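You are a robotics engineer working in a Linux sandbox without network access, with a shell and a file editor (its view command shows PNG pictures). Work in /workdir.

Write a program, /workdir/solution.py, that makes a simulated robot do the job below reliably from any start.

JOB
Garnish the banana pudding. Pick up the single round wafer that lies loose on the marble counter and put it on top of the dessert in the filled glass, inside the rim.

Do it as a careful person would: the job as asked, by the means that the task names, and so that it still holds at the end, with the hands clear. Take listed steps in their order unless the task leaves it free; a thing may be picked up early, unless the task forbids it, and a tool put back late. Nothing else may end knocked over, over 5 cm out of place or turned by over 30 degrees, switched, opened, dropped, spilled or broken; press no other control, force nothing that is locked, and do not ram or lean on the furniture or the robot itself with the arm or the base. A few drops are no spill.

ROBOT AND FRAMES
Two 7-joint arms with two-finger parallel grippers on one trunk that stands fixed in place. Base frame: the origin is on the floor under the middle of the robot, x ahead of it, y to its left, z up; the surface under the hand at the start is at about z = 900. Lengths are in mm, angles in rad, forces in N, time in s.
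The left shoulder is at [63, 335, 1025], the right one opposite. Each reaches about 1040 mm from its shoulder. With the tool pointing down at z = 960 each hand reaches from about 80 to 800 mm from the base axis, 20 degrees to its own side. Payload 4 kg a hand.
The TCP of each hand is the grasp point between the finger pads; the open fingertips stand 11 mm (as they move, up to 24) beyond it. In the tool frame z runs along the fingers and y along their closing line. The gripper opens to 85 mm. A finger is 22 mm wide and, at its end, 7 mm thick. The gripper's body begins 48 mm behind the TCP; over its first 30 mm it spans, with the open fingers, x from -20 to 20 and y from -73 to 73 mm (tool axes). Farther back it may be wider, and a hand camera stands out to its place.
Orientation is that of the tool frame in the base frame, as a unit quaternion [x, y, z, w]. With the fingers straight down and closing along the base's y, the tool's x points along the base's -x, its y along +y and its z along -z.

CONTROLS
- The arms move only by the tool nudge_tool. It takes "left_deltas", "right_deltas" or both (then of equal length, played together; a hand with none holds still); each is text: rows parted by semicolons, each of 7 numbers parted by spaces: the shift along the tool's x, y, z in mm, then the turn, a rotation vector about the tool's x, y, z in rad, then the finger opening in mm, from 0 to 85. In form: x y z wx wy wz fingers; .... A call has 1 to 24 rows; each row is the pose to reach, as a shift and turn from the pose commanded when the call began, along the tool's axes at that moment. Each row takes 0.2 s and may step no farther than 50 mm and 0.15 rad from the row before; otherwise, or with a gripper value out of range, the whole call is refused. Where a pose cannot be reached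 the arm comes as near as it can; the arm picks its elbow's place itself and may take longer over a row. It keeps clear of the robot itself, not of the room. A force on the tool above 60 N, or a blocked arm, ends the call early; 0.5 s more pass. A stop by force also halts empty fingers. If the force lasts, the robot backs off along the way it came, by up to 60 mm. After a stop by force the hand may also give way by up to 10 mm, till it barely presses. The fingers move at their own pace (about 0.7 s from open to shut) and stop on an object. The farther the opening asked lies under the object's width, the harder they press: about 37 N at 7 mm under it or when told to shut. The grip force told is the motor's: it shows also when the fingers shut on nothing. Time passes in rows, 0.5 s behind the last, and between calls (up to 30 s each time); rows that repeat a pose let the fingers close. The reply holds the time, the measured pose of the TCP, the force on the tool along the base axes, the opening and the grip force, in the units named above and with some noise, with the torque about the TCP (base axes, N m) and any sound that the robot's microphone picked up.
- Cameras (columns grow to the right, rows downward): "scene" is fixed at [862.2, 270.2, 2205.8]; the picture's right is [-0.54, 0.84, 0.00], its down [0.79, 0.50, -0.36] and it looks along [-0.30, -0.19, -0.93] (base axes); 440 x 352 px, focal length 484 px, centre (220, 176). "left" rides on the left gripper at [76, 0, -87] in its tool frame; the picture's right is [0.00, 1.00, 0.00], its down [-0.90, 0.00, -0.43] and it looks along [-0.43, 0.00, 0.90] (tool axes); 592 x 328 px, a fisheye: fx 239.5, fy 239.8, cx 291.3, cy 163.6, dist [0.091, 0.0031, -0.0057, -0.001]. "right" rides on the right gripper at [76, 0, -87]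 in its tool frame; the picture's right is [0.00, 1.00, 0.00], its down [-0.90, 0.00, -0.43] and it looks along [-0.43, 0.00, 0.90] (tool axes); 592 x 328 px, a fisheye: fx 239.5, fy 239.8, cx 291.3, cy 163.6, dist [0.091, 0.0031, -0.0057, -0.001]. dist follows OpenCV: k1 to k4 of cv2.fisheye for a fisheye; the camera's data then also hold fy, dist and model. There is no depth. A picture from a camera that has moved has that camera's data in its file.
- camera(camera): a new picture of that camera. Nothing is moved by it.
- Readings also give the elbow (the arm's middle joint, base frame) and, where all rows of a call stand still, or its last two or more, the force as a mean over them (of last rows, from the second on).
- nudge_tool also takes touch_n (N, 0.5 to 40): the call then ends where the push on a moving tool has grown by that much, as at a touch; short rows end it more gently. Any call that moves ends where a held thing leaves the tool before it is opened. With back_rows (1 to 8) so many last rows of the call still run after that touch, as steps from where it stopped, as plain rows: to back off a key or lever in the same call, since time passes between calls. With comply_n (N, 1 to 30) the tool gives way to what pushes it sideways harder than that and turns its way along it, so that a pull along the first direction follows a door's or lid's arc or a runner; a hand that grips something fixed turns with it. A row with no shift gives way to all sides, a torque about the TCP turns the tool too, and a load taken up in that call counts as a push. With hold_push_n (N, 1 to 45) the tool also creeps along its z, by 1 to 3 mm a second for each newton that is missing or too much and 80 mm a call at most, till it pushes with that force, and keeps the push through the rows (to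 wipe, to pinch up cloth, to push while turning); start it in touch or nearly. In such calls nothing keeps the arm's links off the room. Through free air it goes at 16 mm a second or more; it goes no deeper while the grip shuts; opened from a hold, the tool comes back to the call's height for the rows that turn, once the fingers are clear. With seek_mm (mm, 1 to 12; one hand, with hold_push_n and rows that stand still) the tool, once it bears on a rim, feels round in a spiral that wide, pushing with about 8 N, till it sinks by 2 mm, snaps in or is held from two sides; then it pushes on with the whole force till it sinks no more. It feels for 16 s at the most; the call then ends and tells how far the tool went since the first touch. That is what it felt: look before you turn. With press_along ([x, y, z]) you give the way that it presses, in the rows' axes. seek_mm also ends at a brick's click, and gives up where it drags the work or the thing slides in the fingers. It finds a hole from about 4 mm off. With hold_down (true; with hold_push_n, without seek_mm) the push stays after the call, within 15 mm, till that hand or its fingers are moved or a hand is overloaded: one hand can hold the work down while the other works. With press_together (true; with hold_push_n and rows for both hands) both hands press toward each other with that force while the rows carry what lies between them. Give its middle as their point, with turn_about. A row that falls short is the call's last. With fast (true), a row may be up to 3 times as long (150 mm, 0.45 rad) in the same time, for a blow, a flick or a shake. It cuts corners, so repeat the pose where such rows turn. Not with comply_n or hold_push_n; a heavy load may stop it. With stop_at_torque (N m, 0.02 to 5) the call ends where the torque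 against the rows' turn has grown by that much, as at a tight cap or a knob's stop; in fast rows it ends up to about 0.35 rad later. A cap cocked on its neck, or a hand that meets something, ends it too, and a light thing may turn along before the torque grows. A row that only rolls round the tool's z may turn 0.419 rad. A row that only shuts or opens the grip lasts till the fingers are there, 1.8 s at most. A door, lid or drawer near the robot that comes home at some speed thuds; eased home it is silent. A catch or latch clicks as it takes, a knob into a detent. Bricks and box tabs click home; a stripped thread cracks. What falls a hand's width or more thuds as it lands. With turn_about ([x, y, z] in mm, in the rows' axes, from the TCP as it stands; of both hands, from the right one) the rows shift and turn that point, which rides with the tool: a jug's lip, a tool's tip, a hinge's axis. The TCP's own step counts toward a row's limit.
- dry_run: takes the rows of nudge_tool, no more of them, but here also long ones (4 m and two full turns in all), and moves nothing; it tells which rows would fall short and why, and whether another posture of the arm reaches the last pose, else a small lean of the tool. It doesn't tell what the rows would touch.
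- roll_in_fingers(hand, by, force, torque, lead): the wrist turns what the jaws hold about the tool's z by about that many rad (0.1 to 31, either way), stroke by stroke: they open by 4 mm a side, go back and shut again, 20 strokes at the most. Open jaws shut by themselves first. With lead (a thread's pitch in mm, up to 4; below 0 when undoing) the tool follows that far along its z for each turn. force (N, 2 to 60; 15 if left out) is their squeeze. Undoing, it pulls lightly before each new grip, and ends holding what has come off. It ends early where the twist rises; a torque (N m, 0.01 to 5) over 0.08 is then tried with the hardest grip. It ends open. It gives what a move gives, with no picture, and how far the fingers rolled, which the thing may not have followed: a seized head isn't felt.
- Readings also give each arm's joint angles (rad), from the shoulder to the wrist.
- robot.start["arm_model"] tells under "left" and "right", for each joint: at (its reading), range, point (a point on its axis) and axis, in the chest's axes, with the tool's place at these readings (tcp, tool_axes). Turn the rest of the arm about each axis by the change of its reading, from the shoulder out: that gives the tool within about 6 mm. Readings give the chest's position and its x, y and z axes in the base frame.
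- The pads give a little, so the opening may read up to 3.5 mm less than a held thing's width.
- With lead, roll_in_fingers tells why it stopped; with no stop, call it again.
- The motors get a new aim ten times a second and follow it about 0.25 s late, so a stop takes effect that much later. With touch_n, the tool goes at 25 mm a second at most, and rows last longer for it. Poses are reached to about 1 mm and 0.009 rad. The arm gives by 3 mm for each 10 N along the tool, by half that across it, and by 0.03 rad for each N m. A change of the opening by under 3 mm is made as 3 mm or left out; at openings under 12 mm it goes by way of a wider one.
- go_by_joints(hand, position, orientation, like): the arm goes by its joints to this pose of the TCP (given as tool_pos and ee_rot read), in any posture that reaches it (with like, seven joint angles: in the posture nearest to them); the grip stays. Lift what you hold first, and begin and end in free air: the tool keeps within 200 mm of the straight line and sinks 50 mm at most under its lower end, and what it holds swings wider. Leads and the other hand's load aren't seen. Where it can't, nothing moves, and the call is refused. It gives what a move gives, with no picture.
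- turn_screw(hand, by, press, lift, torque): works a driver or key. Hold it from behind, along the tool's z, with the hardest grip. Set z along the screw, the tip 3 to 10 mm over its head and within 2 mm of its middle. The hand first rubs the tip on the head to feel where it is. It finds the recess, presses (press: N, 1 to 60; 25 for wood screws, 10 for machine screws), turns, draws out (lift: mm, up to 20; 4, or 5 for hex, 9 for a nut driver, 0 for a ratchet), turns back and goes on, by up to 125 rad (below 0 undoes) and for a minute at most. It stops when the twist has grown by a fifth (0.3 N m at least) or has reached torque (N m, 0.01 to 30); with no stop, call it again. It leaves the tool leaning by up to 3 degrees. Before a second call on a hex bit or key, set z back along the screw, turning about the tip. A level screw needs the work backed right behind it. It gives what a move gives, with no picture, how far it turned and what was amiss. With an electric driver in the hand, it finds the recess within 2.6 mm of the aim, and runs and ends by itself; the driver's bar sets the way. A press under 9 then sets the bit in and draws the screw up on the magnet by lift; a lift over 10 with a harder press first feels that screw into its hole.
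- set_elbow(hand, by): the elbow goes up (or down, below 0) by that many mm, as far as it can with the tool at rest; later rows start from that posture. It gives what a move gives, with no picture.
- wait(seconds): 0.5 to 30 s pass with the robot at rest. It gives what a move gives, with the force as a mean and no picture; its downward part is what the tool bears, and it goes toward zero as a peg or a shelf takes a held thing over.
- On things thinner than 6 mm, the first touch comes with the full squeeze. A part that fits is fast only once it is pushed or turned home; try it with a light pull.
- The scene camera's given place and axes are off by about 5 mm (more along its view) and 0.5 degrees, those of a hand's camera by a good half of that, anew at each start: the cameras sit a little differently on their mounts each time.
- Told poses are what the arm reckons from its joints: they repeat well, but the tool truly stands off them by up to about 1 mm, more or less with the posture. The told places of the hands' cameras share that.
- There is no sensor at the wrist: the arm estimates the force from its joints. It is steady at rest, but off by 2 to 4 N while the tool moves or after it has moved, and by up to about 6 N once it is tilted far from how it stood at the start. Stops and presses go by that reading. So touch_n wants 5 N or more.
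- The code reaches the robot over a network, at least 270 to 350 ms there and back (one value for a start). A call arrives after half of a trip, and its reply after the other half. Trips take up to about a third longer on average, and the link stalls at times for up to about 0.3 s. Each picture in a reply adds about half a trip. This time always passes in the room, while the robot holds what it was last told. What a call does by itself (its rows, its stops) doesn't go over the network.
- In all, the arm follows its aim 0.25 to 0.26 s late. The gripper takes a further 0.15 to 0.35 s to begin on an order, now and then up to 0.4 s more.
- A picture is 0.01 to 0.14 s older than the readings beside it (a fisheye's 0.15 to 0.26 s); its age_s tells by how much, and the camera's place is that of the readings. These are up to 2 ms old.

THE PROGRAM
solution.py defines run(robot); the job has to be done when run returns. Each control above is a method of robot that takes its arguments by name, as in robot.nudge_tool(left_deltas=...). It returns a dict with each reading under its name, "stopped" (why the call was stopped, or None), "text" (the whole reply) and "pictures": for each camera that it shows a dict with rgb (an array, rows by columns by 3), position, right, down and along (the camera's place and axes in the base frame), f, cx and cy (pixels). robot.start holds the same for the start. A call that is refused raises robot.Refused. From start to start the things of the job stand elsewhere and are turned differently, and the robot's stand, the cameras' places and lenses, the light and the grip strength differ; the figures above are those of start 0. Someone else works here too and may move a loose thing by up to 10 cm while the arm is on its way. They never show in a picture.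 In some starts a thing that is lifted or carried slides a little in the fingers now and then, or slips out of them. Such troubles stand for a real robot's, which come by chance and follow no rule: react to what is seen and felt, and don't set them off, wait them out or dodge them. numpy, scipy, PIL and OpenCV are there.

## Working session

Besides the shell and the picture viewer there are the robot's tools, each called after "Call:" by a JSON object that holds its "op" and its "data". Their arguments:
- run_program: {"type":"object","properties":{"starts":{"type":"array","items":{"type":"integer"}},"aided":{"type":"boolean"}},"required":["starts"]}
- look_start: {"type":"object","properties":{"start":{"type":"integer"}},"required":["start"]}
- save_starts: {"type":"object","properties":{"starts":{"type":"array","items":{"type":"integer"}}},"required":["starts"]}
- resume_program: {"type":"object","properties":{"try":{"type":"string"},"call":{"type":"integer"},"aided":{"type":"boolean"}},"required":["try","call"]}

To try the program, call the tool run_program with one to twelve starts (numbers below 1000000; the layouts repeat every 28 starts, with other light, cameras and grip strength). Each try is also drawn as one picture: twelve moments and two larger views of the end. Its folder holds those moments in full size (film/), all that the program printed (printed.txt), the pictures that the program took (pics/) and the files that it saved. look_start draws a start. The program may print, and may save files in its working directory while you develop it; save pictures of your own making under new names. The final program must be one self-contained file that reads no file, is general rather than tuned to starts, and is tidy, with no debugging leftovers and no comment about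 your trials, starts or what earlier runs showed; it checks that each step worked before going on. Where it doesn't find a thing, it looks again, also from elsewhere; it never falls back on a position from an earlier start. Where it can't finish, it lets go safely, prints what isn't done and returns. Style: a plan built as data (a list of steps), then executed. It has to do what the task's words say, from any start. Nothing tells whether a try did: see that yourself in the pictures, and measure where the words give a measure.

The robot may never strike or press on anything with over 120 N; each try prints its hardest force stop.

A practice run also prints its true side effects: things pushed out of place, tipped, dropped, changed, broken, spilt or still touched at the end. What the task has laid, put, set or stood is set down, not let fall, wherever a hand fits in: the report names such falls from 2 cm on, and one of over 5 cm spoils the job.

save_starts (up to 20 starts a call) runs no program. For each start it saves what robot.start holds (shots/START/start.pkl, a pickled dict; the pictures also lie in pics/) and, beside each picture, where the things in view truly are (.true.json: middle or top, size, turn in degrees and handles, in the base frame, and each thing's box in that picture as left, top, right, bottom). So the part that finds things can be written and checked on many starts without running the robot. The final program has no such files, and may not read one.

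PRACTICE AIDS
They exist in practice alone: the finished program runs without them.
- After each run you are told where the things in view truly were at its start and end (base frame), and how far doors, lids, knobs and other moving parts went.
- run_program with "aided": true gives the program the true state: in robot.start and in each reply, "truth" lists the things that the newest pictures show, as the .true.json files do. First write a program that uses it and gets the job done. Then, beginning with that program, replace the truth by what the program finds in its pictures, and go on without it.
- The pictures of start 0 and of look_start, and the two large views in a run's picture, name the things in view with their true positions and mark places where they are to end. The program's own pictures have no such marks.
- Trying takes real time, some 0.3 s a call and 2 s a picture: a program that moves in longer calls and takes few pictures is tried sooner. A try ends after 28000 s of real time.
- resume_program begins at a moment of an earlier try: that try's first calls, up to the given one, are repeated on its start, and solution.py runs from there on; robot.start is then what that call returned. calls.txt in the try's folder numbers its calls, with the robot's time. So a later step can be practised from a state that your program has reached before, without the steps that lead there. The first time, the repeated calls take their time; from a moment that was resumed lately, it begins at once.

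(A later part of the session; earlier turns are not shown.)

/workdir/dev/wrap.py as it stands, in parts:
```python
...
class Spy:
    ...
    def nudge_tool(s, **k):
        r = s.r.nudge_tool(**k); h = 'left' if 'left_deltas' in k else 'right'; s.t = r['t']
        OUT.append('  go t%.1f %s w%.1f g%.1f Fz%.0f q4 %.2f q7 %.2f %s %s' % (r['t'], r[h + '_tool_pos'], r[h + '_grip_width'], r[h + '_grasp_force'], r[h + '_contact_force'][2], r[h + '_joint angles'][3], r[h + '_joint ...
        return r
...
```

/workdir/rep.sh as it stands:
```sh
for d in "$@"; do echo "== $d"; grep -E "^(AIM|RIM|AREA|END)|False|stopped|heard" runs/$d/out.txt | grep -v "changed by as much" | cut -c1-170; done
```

Call:
{"op": "run_program", "data": {"starts": [2,3,5,7,9,11,12,14,16,18], "aided": true}}

```text
start 2: the program ran to its end; ended at 85 s after 43 calls; force stops 0; side effects: none; picture: runs/017_start2/film.png
truly, at the start (base frame, mm): vanilla wafer middle [539.0, 106.0, 904.0], turned 4.0 degrees; glass of banana pudding middle [815.0, -27.0, 980.0], turned -92.0 degrees
truly, at the end (base frame, mm): vanilla wafer middle [797.0, -15.0, 1021.0], turned 87.0 degrees; glass of banana pudding middle [815.0, -27.0, 980.0], turned -92.0 degrees; measuring jug middle [425.0, 640.0, 972.0], turned -80.0 degrees; kitchen scale tare button middle [548.0, 549.0, 919.0], slid to -0.0 (shut 0.0, open 2.0)
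truly, parts that move: kitchen scale tare button slides from 0 (shut) to 2 (open) mm: -0 at the start, -0 to -0 on the way, -0 at the end; top utensil unit drawer slides from 0 (shut) to 475 (open) mm: 0 at the start, 0 to 0 on the way, 0 at the end
Done: the wafer lies on the dessert, inside the rim.

start 3: the program ran to its end; ended at 86 s after 43 calls; force stops 0; side effects: none; picture: runs/017_start3/film.png
truly, at the start (base frame, mm): vanilla wafer middle [486.0, -97.0, 904.0], turned 4.0 degrees; glass of banana pudding middle [865.0, -77.0, 980.0], turned -92.0 degrees
truly, at the end (base frame, mm): vanilla wafer middle [857.0, -65.0, 1019.0], turned 85.0 degrees; glass of banana pudding middle [865.0, -77.0, 980.0], turned -92.0 degrees; measuring jug middle [475.0, 590.0, 972.0], turned -80.0 degrees; kitchen scale tare button middle [598.0, 499.0, 919.0], slid to -0.0 (shut 0.0, open 2.0)
truly, parts that move: kitchen scale tare button slides from 0 (shut) to 2 (open) mm: -0 at the start, -0 to -0 on the way, -0 at the end
Done: the wafer lies on the dessert, inside the rim.

start 5: the program ran to its end; ended at 85 s after 43 calls; force stops 0; side effects: none; picture: runs/017_start5/film.png
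truly, at the start (base frame, mm): vanilla wafer middle [570.0, 11.0, 904.0], turned 115.0 degrees; glass of banana pudding middle [865.0, -77.0, 980.0], turned -92.0 degrees
truly, at the end (base frame, mm): vanilla wafer middle [868.0, -89.0, 1013.0], turned 70.0 degrees; glass of banana pudding middle [865.0, -77.0, 980.0], turned -92.0 degrees; measuring jug middle [475.0, 590.0, 972.0], turned -80.0 degrees; kitchen scale tare button middle [598.0, 499.0, 919.0], slid to -0.0 (shut 0.0, open 2.0)
truly, parts that move: kitchen scale tare button slides from 0 (shut) to 2 (open) mm: -0 at the start, -0 to -0 on the way, -0 at the end; top utensil unit drawer slides from 0 (shut) to 475 (open) mm: 0 at the start, 0 to 0 on the way, 0 at the end
Done: the wafer lies on the dessert, inside the rim.

start 7: the program ran to its end; ended at 82 s after 43 calls; force stops 0; side effects: none; picture: runs/017_start7/film.png
truly, at the start (base frame, mm): vanilla wafer middle [522.0, 87.0, 904.0], turned -139.0 degrees; glass of banana pudding middle [815.0, 23.0, 980.0], turned -92.0 degrees
truly, at the end (base frame, mm): vanilla wafer middle [810.0, 19.0, 1016.0], turned -158.0 degrees; glass of banana pudding middle [815.0, 23.0, 980.0], turned -92.0 degrees; measuring jug middle [425.0, 690.0, 972.0], turned -80.0 degrees
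truly, parts that move: kitchen scale tare button slides from 0 (shut) to 2 (open) mm: -0 at the start, -0 to -0 on the way, -0 at the end
Done: the wafer lies on the dessert, inside the rim.

start 9: the program ran to its end; ended at 104 s after 53 calls; force stops 0; side effects: none; picture: runs/017_start9/film.png
truly, at the start (base frame, mm): vanilla wafer middle [510.0, 178.0, 904.0], turned -121.0 degrees; glass of banana pudding middle [765.0, -77.0, 980.0], turned -92.0 degrees
truly, at the end (base frame, mm): vanilla wafer middle [756.0, -76.0, 1016.0], turned -101.0 degrees; glass of banana pudding middle [765.0, -77.0, 980.0], turned -92.0 degrees; measuring jug middle [375.0, 590.0, 972.0], turned -80.0 degrees; kitchen scale tare button middle [498.0, 499.0, 919.0], slid to -0.0 (shut 0.0, open 2.0); kitchen scale middle [580.0, 560.0, 909.0], turned -86.0 degrees
truly, parts that move: kitchen scale tare button slides from 0 (shut) to 2 (open) mm: -0 at the start, -0 to -0 on the way, -0 at the end; top utensil unit drawer slides from 0 (shut) to 475 (open) mm: 0 at the start, 0 to 0 on the way, 0 at the end; second utensil unit drawer slides from 0 (shut) to 475 (open) mm: 0 at the start, 0 to 0 on the way, 0 at the end
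Could not pick the wafer up; going back to: aim at the wafer.
Done: the wafer lies on the dessert, inside the rim.

start 11: the program crashed; ended at 116 s after 60 calls; force stops 0; side effects: none; picture: runs/017_start11/film.png
truly, at the start (base frame, mm): vanilla wafer middle [397.0, 223.0, 904.0], turned -6.0 degrees; glass of banana pudding middle [865.0, 23.0, 980.0], turned -92.0 degrees
truly, at the end (base frame, mm): vanilla wafer middle [674.0, 24.0, 904.0], turned 44.0 degrees; glass of banana pudding middle [865.0, 23.0, 980.0], turned -92.0 degrees; vanilla wafer middle [843.0, 9.0, 1007.0], turned -62.0 degrees; vanilla wafer middle [863.0, 39.0, 1009.0], turned -114.0 degrees; vanilla wafer middle [867.0, 10.0, 1005.0], turned -92.0 degrees; banana slice middle [797.0, -119.0, 934.0], turned -38.0 degrees; banana slice middle [817.0, -98.0, 931.0], turned -120.0 degrees; banana slice middle [851.0, -59.0, 936.0], turned 159.0 degrees; banana slice middle [785.0, -148.0, 937.0], turned 74.0 degrees; banana slice middle [880.0, -54.0, 940.0], turned -10.0 degrees; banana slice middle [816.0, -146.0, 931.0], turned 46.0 degrees; banana slice middle [876.0, -84.0, 932.0], turned 74.0 degrees; embossed plate middle [852.0, -124.0, 929.0], turned -78.0 degrees; banana slice middle [816.0, -176.0, 939.0], turned -150.0 degrees; banana slice middle [868.0, -118.0, 939.0], turned 99.0 degrees; banana slice middle [878.0, -116.0, 940.0], turned -81.0 degrees
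truly, parts that move: kitchen scale tare button slides from 0 (shut) to 2 (open) mm: -0 at the start, -0 to -0 on the way, -0 at the end; top utensil unit drawer slides from 0 (shut) to 475 (open) mm: 0 at the start, 0 to 0 on the way, 0 at the end; left dish cupboard door turns from 0 (shut) to 108 (open) degrees: 0 at the start, 0 to 0 on the way, 0 at the end
Could not carry it to the glass; going back to: find the wafer.
Could not carry it to the glass; going back to: find the wafer.
Traceback (most recent call last):
  File "solution.py", line 649, in run
    try: _run(Spy(robot))
         ~~~~^^^^^^^^^^^^
  File "solution.py", line 599, in run
    stuck = execute(PLAN, job)
  File "solution.py", line 586, in execute
    if step.action(job):
       ~~~~~~~~~~~^^^^^
  File "solution.py", line 634, in action
    ok = step.action(job)
  File "solution.py", line 478, in surround_wafer
    hand.move(shifted(above, -48 * UP), step=2.0, pressing=True, touch_n=6)
    ~~~~~~~~~^^^^^^^^^^^^^^^^^^^^^^^^^^^^^^^^^^^^^^^^^^^^^^^^^^^^^^^^^^^^^^
  File "solution.py", line 282, in move
    return all(self.play(path[i:i + 24], pressing, options) for i in range(0, len(path), 24))
  File "solution.py", line 282, in <genexpr>
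    return all(self.play(path[i:i + 24], pressing, options) for i in range(0, len(path), 24))
               ~~~~~~~~~^^^^^^^^^^^^^^^^^^^^^^^^^^^^^^^^^^^
  File "solution.py", line 291, in play
    self.reply = self.robot.nudge_tool(**{f'{self.side}_deltas': '; '.join(rows)}, **options)
                 ~~~~~~~~~~~~~~~~~~~~~^^^^^^^^^^^^^^^^^^^^^^^^^^^^^^^^^^^^^^^^^^^^^^^^^^^^^^^
  File "solution.py", line 628, in nudge_tool
    r = s.r.nudge_tool(**k); h = 'left' if 'left_deltas' in k else 'right'; s.t = r['t']
Refused: row 1 steps farther than a row can; nothing moved

start 12: the program ran to its end; ended at 114 s after 55 calls; force stops 0; side effects: none; picture: runs/017_start12/film.png
truly, at the start (base frame, mm): vanilla wafer middle [476.0, 186.0, 904.0], turned -170.0 degrees; glass of banana pudding middle [765.0, -77.0, 980.0], turned -92.0 degrees
truly, at the end (base frame, mm): vanilla wafer middle [758.0, -75.0, 1017.0], turned -152.0 degrees; glass of banana pudding middle [765.0, -77.0, 980.0], turned -92.0 degrees; measuring jug middle [375.0, 590.0, 972.0], turned -80.0 degrees; kitchen scale tare button middle [498.0, 499.0, 919.0], slid to -0.0 (shut 0.0, open 2.0); kitchen scale middle [580.0, 560.0, 909.0], turned -86.0 degrees
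truly, parts that move: kitchen scale tare button slides from 0 (shut) to 2 (open) mm: -0 at the start, -0 to -0 on the way, -0 at the end; top utensil unit drawer slides from 0 (shut) to 475 (open) mm: 0 at the start, 0 to 0 on the way, 0 at the end; second utensil unit drawer slides from 0 (shut) to 475 (open) mm: 0 at the start, 0 to 0 on the way, 0 at the end
Could not carry it to the glass; going back to: find the wafer.
Done: the wafer lies on the dessert, inside the rim.

start 14: the program ran to its end; ended at 112 s after 55 calls; force stops 0; side effects: none; picture: runs/017_start14/film.png
truly, at the start (base frame, mm): vanilla wafer middle [499.0, 34.0, 904.0], turned -46.0 degrees; glass of banana pudding middle [865.0, 23.0, 980.0], turned -92.0 degrees
truly, at the end (base frame, mm): vanilla wafer middle [856.0, 23.0, 1017.0], turned 70.0 degrees; glass of banana pudding middle [865.0, 23.0, 980.0], turned -92.0 degrees; measuring jug middle [475.0, 690.0, 972.0], turned -80.0 degrees
truly, parts that move: left dish cupboard door turns from 0 (shut) to 108 (open) degrees: 0 at the start, 0 to 0 on the way, 0 at the end
Could not carry it to the glass; going back to: find the wafer.
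Done: the wafer lies on the dessert, inside the rim.

start 16: the program ran to its end; ended at 111 s after 55 calls; force stops 0; side effects: none; picture: runs/017_start16/film.png
truly, at the start (base frame, mm): vanilla wafer middle [388.0, -228.0, 904.0], turned 154.0 degrees; glass of banana pudding middle [815.0, -77.0, 980.0], turned -92.0 degrees
truly, at the end (base frame, mm): vanilla wafer middle [813.0, -84.0, 1014.0], turned -142.0 degrees; glass of banana pudding middle [815.0, -77.0, 980.0], turned -92.0 degrees; measuring jug middle [425.0, 590.0, 972.0], turned -80.0 degrees; kitchen scale tare button middle [548.0, 499.0, 919.0], slid to -0.0 (shut 0.0, open 2.0)
truly, parts that move: kitchen scale tare button slides from 0 (shut) to 2 (open) mm: -0 at the start, -0 to -0 on the way, -0 at the end
Could not carry it to the glass; going back to: find the wafer.
Done: the wafer lies on the dessert, inside the rim.

start 18: the program ran to its end; ended at 80 s after 43 calls; force stops 0; side effects: none; picture: runs/017_start18/film.png
truly, at the start (base frame, mm): vanilla wafer middle [563.0, -198.0, 904.0], turned 71.0 degrees; glass of banana pudding middle [865.0, -77.0, 980.0], turned -92.0 degrees
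truly, at the end (base frame, mm): vanilla wafer middle [859.0, -65.0, 1017.0], turned 60.0 degrees; glass of banana pudding middle [865.0, -77.0, 980.0], turned -92.0 degrees; measuring jug middle [475.0, 590.0, 972.0], turned -80.0 degrees; kitchen scale tare button middle [598.0, 499.0, 919.0], slid to -0.0 (shut 0.0, open 2.0)
truly, parts that move: kitchen scale tare button slides from 0 (shut) to 2 (open) mm: -0 at the start, -0 to -0 on the way, -0 at the end
Done: the wafer lies on the dessert, inside the rim.
```

```bash
cd /workdir; bash rep.sh 017_start{2,3,5,7,9,12,14,16,18} | grep -v -E "AREA|^carry" | cut -c1-130; sed -n '/^carry/,$p' runs/017_start11/out.txt | cut -c1-190 | head -40; sed -n '/^aim/,/^pick/p' runs/017_start9/out.txt | cut -c1-170 | head -14
```

```text
== 017_start2
RIM err [-1.5, -0.5, 1.0]
AIM err [-0.7, -0.4, -2.2] rel 36 tilt 0 lean 0.00 roll -3.1 at [-276.0, 133.0, 904.0]
END [([-18.0, 12.0, 1021.0], 119)]
== 017_start3
RIM err [-1.5, 0.5, -1.0]
AIM err [-1.6, 0.0, -3.0] rel 40 tilt 0 lean 0.00 roll -3.1 at [-379.0, -20.0, 904.0]
END [([-8.0, 12.0, 1019.0], 41)]
== 017_start5
RIM err [-1.0, -2.0, 1.0]
AIM err [0.1, -1.6, -2.7] rel 46 tilt 0 lean 0.00 roll -3.1 at [-295.0, 88.0, 904.0]
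END [([3.0, -12.0, 1013.0], 0)]
== 017_start7
RIM err [-0.5, -2.0, 1.0]
AIM err [0.1, -1.7, -0.7] rel 40 tilt 0 lean 0.00 roll 3.1 at [-293.0, 64.0, 904.0]
END [([-5.0, -4.0, 1016.0], 25)]
== 017_start9
RIM err [-0.5, 0.0, 0.0]
AIM err [-0.4, -0.8, -2.2] rel 42 tilt 0 lean 0.00 roll 3.1 at [-255.0, 255.0, 904.0]
pick the wafer up False cpu0.0 wafer [509.6, 177.2, 901.8] rim [764.5, -77.0, 1040.0] pose [509.85, 177.19, 930.9, 0.29, 0.0, 3.14
AIM err [-0.3, -0.8, -2.3] rel 92 tilt 0 lean 0.00 roll 3.1 at [-255.0, 256.0, 904.0]
END [([-9.0, 1.0, 1016.0], 30)]
== 017_start12
RIM err [-0.5, 0.5, 1.0]
AIM err [0.1, 0.6, -2.8] rel 41 tilt 0 lean 0.00 roll -3.1 at [-289.0, 263.0, 904.0]
  go t70.1 [501.7, 106.1, 966.8] w25.0 g0.0 Fz1 q4 0.95 q7 -0.95 stopped in row 5 (right hand): the held thing left the tool; the 
AIM err [0.3, 0.2, -2.6] rel 37 tilt 0 lean 0.00 roll -3.1 at [-202.0, 172.0, 904.0]
END [([-7.0, 2.0, 1017.0], 34)]
== 017_start14
RIM err [-1.5, 0.0, 1.0]
AIM err [-1.7, -0.2, -0.9] rel 40 tilt 0 lean 0.00 roll 3.1 at [-366.0, 11.0, 904.0]
  go t68.6 [607.5, 30.4, 969.6] w24.5 g0.1 Fz0 q4 1.16 q7 0.31 stopped in row 10 (left hand): the held thing left the tool; the co
AIM err [-1.1, -0.2, 3.9] rel 82 tilt 180 lean 0.00 roll 3.1 at [-306.0, -52.0, 904.0]
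END [([-9.0, 0.0, 1017.0], 133)]
== 017_start16
RIM err [0.5, -0.5, -1.0]
AIM err [0.7, -0.4, -3.0] rel 38 tilt 0 lean 0.00 roll -3.1 at [-427.0, -151.0, 904.0]
  go t68.8 [569.6, -104.6, 971.2] w23.5 g0.0 Fz-2 q4 1.48 q7 -0.48 stopped in row 16 (right hand): the held thing left the tool; t
AIM err [1.1, -0.9, 0.9] rel 80 tilt 180 lean 0.00 roll -3.1 at [-294.0, -67.0, 904.0]
  go t99.8 [804.4, -81.8, 1078.7] w34.8 g0.2 Fz-1 q4 0.44 q7 -0.04 stopped in row 6 (right hand): the held thing left the tool; th
END [([-2.0, -7.0, 1014.0], 155)]
== 017_start18
RIM err [-1.5, 0.0, 1.0]
AIM err [-0.7, 0.1, -2.6] rel 39 tilt 0 lean 0.00 roll -3.1 at [-302.0, -121.0, 904.0]
END [([-6.0, 12.0, 1017.0], 28)]
carry it to the glass False cpu0.0 wafer [467.5, 179.7, 915.5] rim [866.0, 22.0, 1042.0] pose [467.48, 179.67, 941.36, -0.66, 0.08, 3.14]
  go t74.7 [397.2, 205.7, 1098.9] w85.1 g0.1 Fz-2 q4 1.54 q7 -0.59  
  pic 14 left g [865.  23. 980.] w ([432.0, 222.0, 904.0], -2.0, 0)
find the wafer True cpu0.1 wafer [433.4, 221.5, 901.0] rim [866.0, 22.0, 1042.0] pose [397.2, 205.87, 1075.0, -0.37, 0.0, 3.14]
  go t77.9 [360.9, 242.5, 953.9] w85.1 g0.1 Fz-2 q4 2.02 q7 -0.77  
  pic 15 left g [865.  23. 980.] w ([432.0, 222.0, 904.0], -2.0, 0)
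aim at the wafer True cpu0.1 wafer [433.1, 221.1, 901.8] rim [866.0, 22.0, 1042.0] pose [361.44, 242.76, 930.0, -0.3, 0.0, 3.14]
AIM err [1.1, -0.9, -2.2] rel 38 tilt 0 lean 0.00 roll 3.1 at [-433.0, 199.0, 904.0]
  go t80.3 [433.1, 221.6, 960.5] w39.9 g0.1 Fz-1 q4 1.79 q7 -0.41  
  pic 16 left g [865.  23. 980.] w ([432.0, 222.0, 904.0], -2.0, 0)
  go t86.1 [433.3, 220.5, 922.4] w39.9 g0.1 Fz1 q4 1.85 q7 -0.45 stopped in row 22 (left hand): the force on the tool changed by as much as was a 
surround the wafer True cpu0.0 wafer [433.1, 221.1, 901.8] rim [866.0, 22.0, 1042.0] pose [433.22, 220.43, 898.4, -0.69, 0.0, 3.14]
  go t87.6 [433.6, 220.8, 924.9] w32.0 g0.1 Fz1 q4 1.86 q7 -0.45  
  go t89.4 [440.6, 229.1, 925.3] w32.0 g0.1 Fz-0 q4 1.84 q7 -0.42  
  go t91.0 [439.9, 228.1, 923.0] w32.0 g0.3 Fz6 q4 1.84 q7 -0.42  
  go t93.6 [440.1, 227.7, 923.5] w27.7 g8.1 Fz5 q4 1.84 q7 -0.42  
  go t95.4 [440.2, 228.4, 934.6] w27.7 g7.9 Fz-1 q4 1.82 q7 -0.40  
pick the wafer up True cpu0.0 wafer [433.1, 221.1, 901.8] rim [866.0, 22.0, 1042.0] pose [439.94, 228.49, 910.4, -0.69, 0.0, 3.14]
  go t98.2 [615.9, 66.2, 970.7] w24.4 g0.0 Fz-2 q4 1.24 q7 -0.51 stopped in row 10 (left hand): the held thing left the tool; the commanded pose  
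carry it to the glass False cpu0.0 wafer [620.7, 63.3, 915.5] rim [866.0, 22.0, 1042.0] pose [620.75, 63.28, 947.38, -0.52, 0.25, 3.14]
  go t100.8 [553.3, 95.4, 1099.2] w85.1 g0.1 Fz-0 q4 0.85 q7 -0.42  
  pic 17 left g [865.  23. 980.] w ([674.0, 24.0, 904.0], 44.0, 180)
  go t104.9 [300.2, 399.8, 1224.1] w85.1 g0.1 Fz-2 q4 1.37 q7 0.84  
  pic 18 scene g [865.  23. 980.] w ([674.0, 24.0, 904.0], 44.0, 180)
  go t109.6 [613.3, 54.1, 1098.6] w85.1 g0.0 Fz-1 q4 0.36 q7 -0.15  
  pic 19 left g [865.  23. 980.] w ([674.0, 24.0, 904.0], 44.0, 180)
find the wafer True cpu0.1 wafer [676.3, 22.6, 901.0] rim [866.0, 22.0, 1042.0] pose [613.84, 53.86, 1075.0, -0.47, 0.02, 3.14]
  go t112.6 [609.0, 56.6, 953.7] w85.1 g0.0 Fz-1 q4 0.91 q7 -0.33  
  pic 20 left g [865.  23. 980.] w ([674.0, 24.0, 904.0], 44.0, 180)
aim at the wafer True cpu0.1 wafer [675.7, 22.2, 906.3] rim [866.0, 22.0, 1042.0] pose [609.19, 56.03, 930.0, -0.47, 0.0, 3.14]
AIM err [1.7, -1.8, 2.3] rel 83 tilt 180 lean 0.02 roll 3.1 at [-191.0, 1.0, 904.0]
  go t115.4 [621.0, 50.0, 1099.1] w40.3 g0.2 Fz-0 q4 0.08 q7 0.01  
  pic 21 left g [865.  23. 980.] w ([674.0, 24.0, 904.0], 44.0, 180)
aim at the wafer True cpu0.1 wafer [509.6, 177.2, 901.8] rim [764.5, -77.0, 1040.0] pose [436.28, 202.36, 930.0, -0.34, 0.0, 3.14]
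AIM err [-0.4, -0.8, -2.2] rel 42 tilt 0 lean 0.00 roll 3.1 at [-255.0, 255.0, 904.0]
  go t51.5 [509.7, 177.3, 960.3] w40.8 g0.1 Fz-1 q4 1.53 q7 -0.57  
  pic 13 left g [765. -77. 980.] w ([510.0, 178.0, 904.0], -121.0, 0)
  go t57.4 [509.9, 177.2, 922.1] w40.8 g0.1 Fz2 q4 1.60 q7 -0.56 stopped in row 22 (left hand): the force on the tool changed by as much as was a 
surround the wafer True cpu0.0 wafer [509.6, 177.2, 901.8] rim [764.5, -77.0, 1040.0] pose [509.85, 177.19, 898.1, 0.29, 0.0, 3.14]
  go t58.9 [510.2, 177.1, 925.1] w31.6 g0.0 Fz0 q4 1.60 q7 -0.58  
  go t60.5 [510.4, 177.2, 923.3] w31.6 g0.2 Fz6 q4 1.60 q7 -0.58  
  go t62.6 [511.2, 178.5, 925.2] w26.8 g3.5 Fz10 q4 1.60 q7 -0.58  
  go t64.1 [509.5, 177.4, 924.3] w40.4 g0.1 Fz0 q4 1.60 q7 -0.57  
  go t65.3 [510.3, 177.1, 955.9] w40.4 g0.1 Fz-1 q4 1.55 q7 -0.58  
pick the wafer up False cpu0.0 wafer [509.6, 177.2, 901.8] rim [764.5, -77.0, 1040.0] pose [509.85, 177.19, 930.9, 0.29, 0.0, 3.14]
aim at the wafer True cpu0.1 wafer [509.7, 178.2, 901.7] rim [764.5, -77.0, 1040.0] pose [436.78, 201.64, 930.0, -0.34, 0.0, 3.14]
AIM err [-0.3, -0.8, -2.3] rel 92 tilt 0 lean 0.00 roll 3.1 at [-255.0, 256.0, 904.0]
```

```bash
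cd /workdir; tail -14 runs/017_start16/out.txt | cut -c1-150; cat > solution.py <<'EOF'
def run(robot):
    rows = '; '.join('%d 0 0 0 0 0 85' % (-40 * k) for k in range(1, 13)) + '; -440 0 0 0 0 0 85; -400 0 0 0 0 0 85; -360 0 0 0 0 0 85'
    r = robot.nudge_tool(left_deltas=rows)
    print(r['stopped'], r['left_tool_pos'], r['left_joint angles'], [k for k in r if 'left' not in k and 'right' not in k]); print(r['text'][:330]); print(r['text'][-420:])
    r = robot.nudge_tool(left_deltas='40 0 0 0 0 0 85; 80 0 0 0 0 0 85; 120 0 0 0 0 0 85')
    print(r['stopped'], r['left_tool_pos'])
EOF
```

```text
  go t96.6 [693.1, -82.4, 1099.0] w27.3 g8.4 Fz-2 q4 1.23 q7 -0.12  
carry it to the glass True cpu0.0 wafer [522.1, -144.9, 904.9] rim [815.5, -77.5, 1039.0] pose [705.5, -77.5, 1079.0, 0.38, 0.6, -3.14]
  pic 17 right g [815. -77. 980.] w None
check the glass True cpu0.0 wafer [522.1, -144.9, 904.9] rim [815.5, -77.5, 1039.0] pose [705.5, -77.5, 1079.0, 0.38, 0.6, -3.14]
  go t99.8 [804.4, -81.8, 1078.7] w34.8 g0.2 Fz-1 q4 0.44 q7 -0.04 stopped in row 6 (right hand): the held thing left the tool; the commanded pose  
  go t101.4 [804.3, -81.8, 1078.7] w30.5 g0.1 Fz-1 q4 0.44 q7 -0.04  
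  go t103.0 [804.4, -81.8, 1103.6] w30.5 g0.0 Fz-2 q4 0.26 q7 -0.02  
put it on the dessert True cpu0.0 wafer [815.1, -78.2, 915.5] rim [815.5, -77.5, 1039.0] pose [815.13, -78.16, 1082.54, 0.33, 0.49, -3.14]
  go t105.5 [746.2, -100.8, 1108.7] w84.8 g0.0 Fz-0 q4 1.00 q7 -0.10  
  pic 18 right g [815. -77. 980.] w None
see it on the dessert True cpu0.0 wafer [815.1, -78.2, 915.5] rim [815.5, -77.5, 1039.0] pose [758.64, -96.67, 1089.0, 0.33, 0.6, -3.14]
AREA 602
END [([-2.0, -7.0, 1014.0], 155)]
  go t110.5 [299.9, -400.7, 1224.3] w84.8 g0.0 Fz-1 q4 1.40 q7 1.66  
```

Call:
{"op": "run_program", "data": {"starts": [0], "aided": true}}

```text
start 0: the program ran to its end; ended at 4 s after 2 calls; force stops 0; side effects: none; picture: runs/018_start0/film.png
truly, at the start (base frame, mm): vanilla wafer middle [432.0, 143.0, 904.0], turned -116.0 degrees; glass of banana pudding middle [765.0, 23.0, 980.0], turned -92.0 degrees; banana slice middle [685.0, -148.0, 937.0], turned 74.0 degrees; banana slice middle [697.0, -119.0, 934.0], turned -38.0 degrees; vanilla wafer middle [743.0, 9.0, 1007.0], turned -62.0 degrees
truly, at the end (base frame, mm): vanilla wafer middle [432.0, 143.0, 904.0], turned -116.0 degrees; glass of banana pudding middle [765.0, 23.0, 980.0], turned -92.0 degrees; banana slice middle [685.0, -148.0, 937.0], turned 74.0 degrees; vanilla wafer middle [743.0, 9.0, 1007.0], turned -62.0 degrees; vanilla wafer middle [763.0, 39.0, 1009.0], turned -114.0 degrees; banana slice middle [697.0, -119.0, 934.0], turned -38.0 degrees
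None [522.2, 181.3, 1228.9] [0.307, 0.511, -0.003, 0.574, 0.002, 2.051, 2.833] ['stopped', 'text', 't', 'chest position', 'chest axes', 'truth', 'pictures']
t: 1.8
left_tool_pos: [522.2, 181.3, 1228.9]
left_ee_rot: [0.001, 1.0, -0.001, 0.003]
left_contact_force: [-0.3, -0.5, 1.1]
left_moment: [0.04, -0.13, -0.18]
left_grip_width: 85.2
left_grasp_force: 0.1
left_joint angles: [0.307, 0.511, -0.003, 0.574, 0.002, 2.051, 2.833]
left_elbow: [258.0, 273.0, 1392.0]
left hand out of reach,
e_rot: [0.0, 1.0, 0.0, 0.0]
right_contact_force: [-0.1, -0.1, 0.2]
right_moment: [0.06, -0.05, -0.09]
right_grip_width: 85.2
right_grasp_force: 0.0
right_joint angles: [0.637, 0.216, -0.033, 1.018, 0.007, 1.906, 2.473]
right_elbow: [136.0, -281.1, 1436.0]
left joints allow a turn about the tool's z of: [0.175, -5.934]
chest position: [-0.1, -0.0, 1024.9]
chest axes: [[1.0, 0.0, 0.0], [0.0, 1.0, 0.0], [0.0, 0.0, 1.0]]
None [401.3, 180.8, 1228.2]
```

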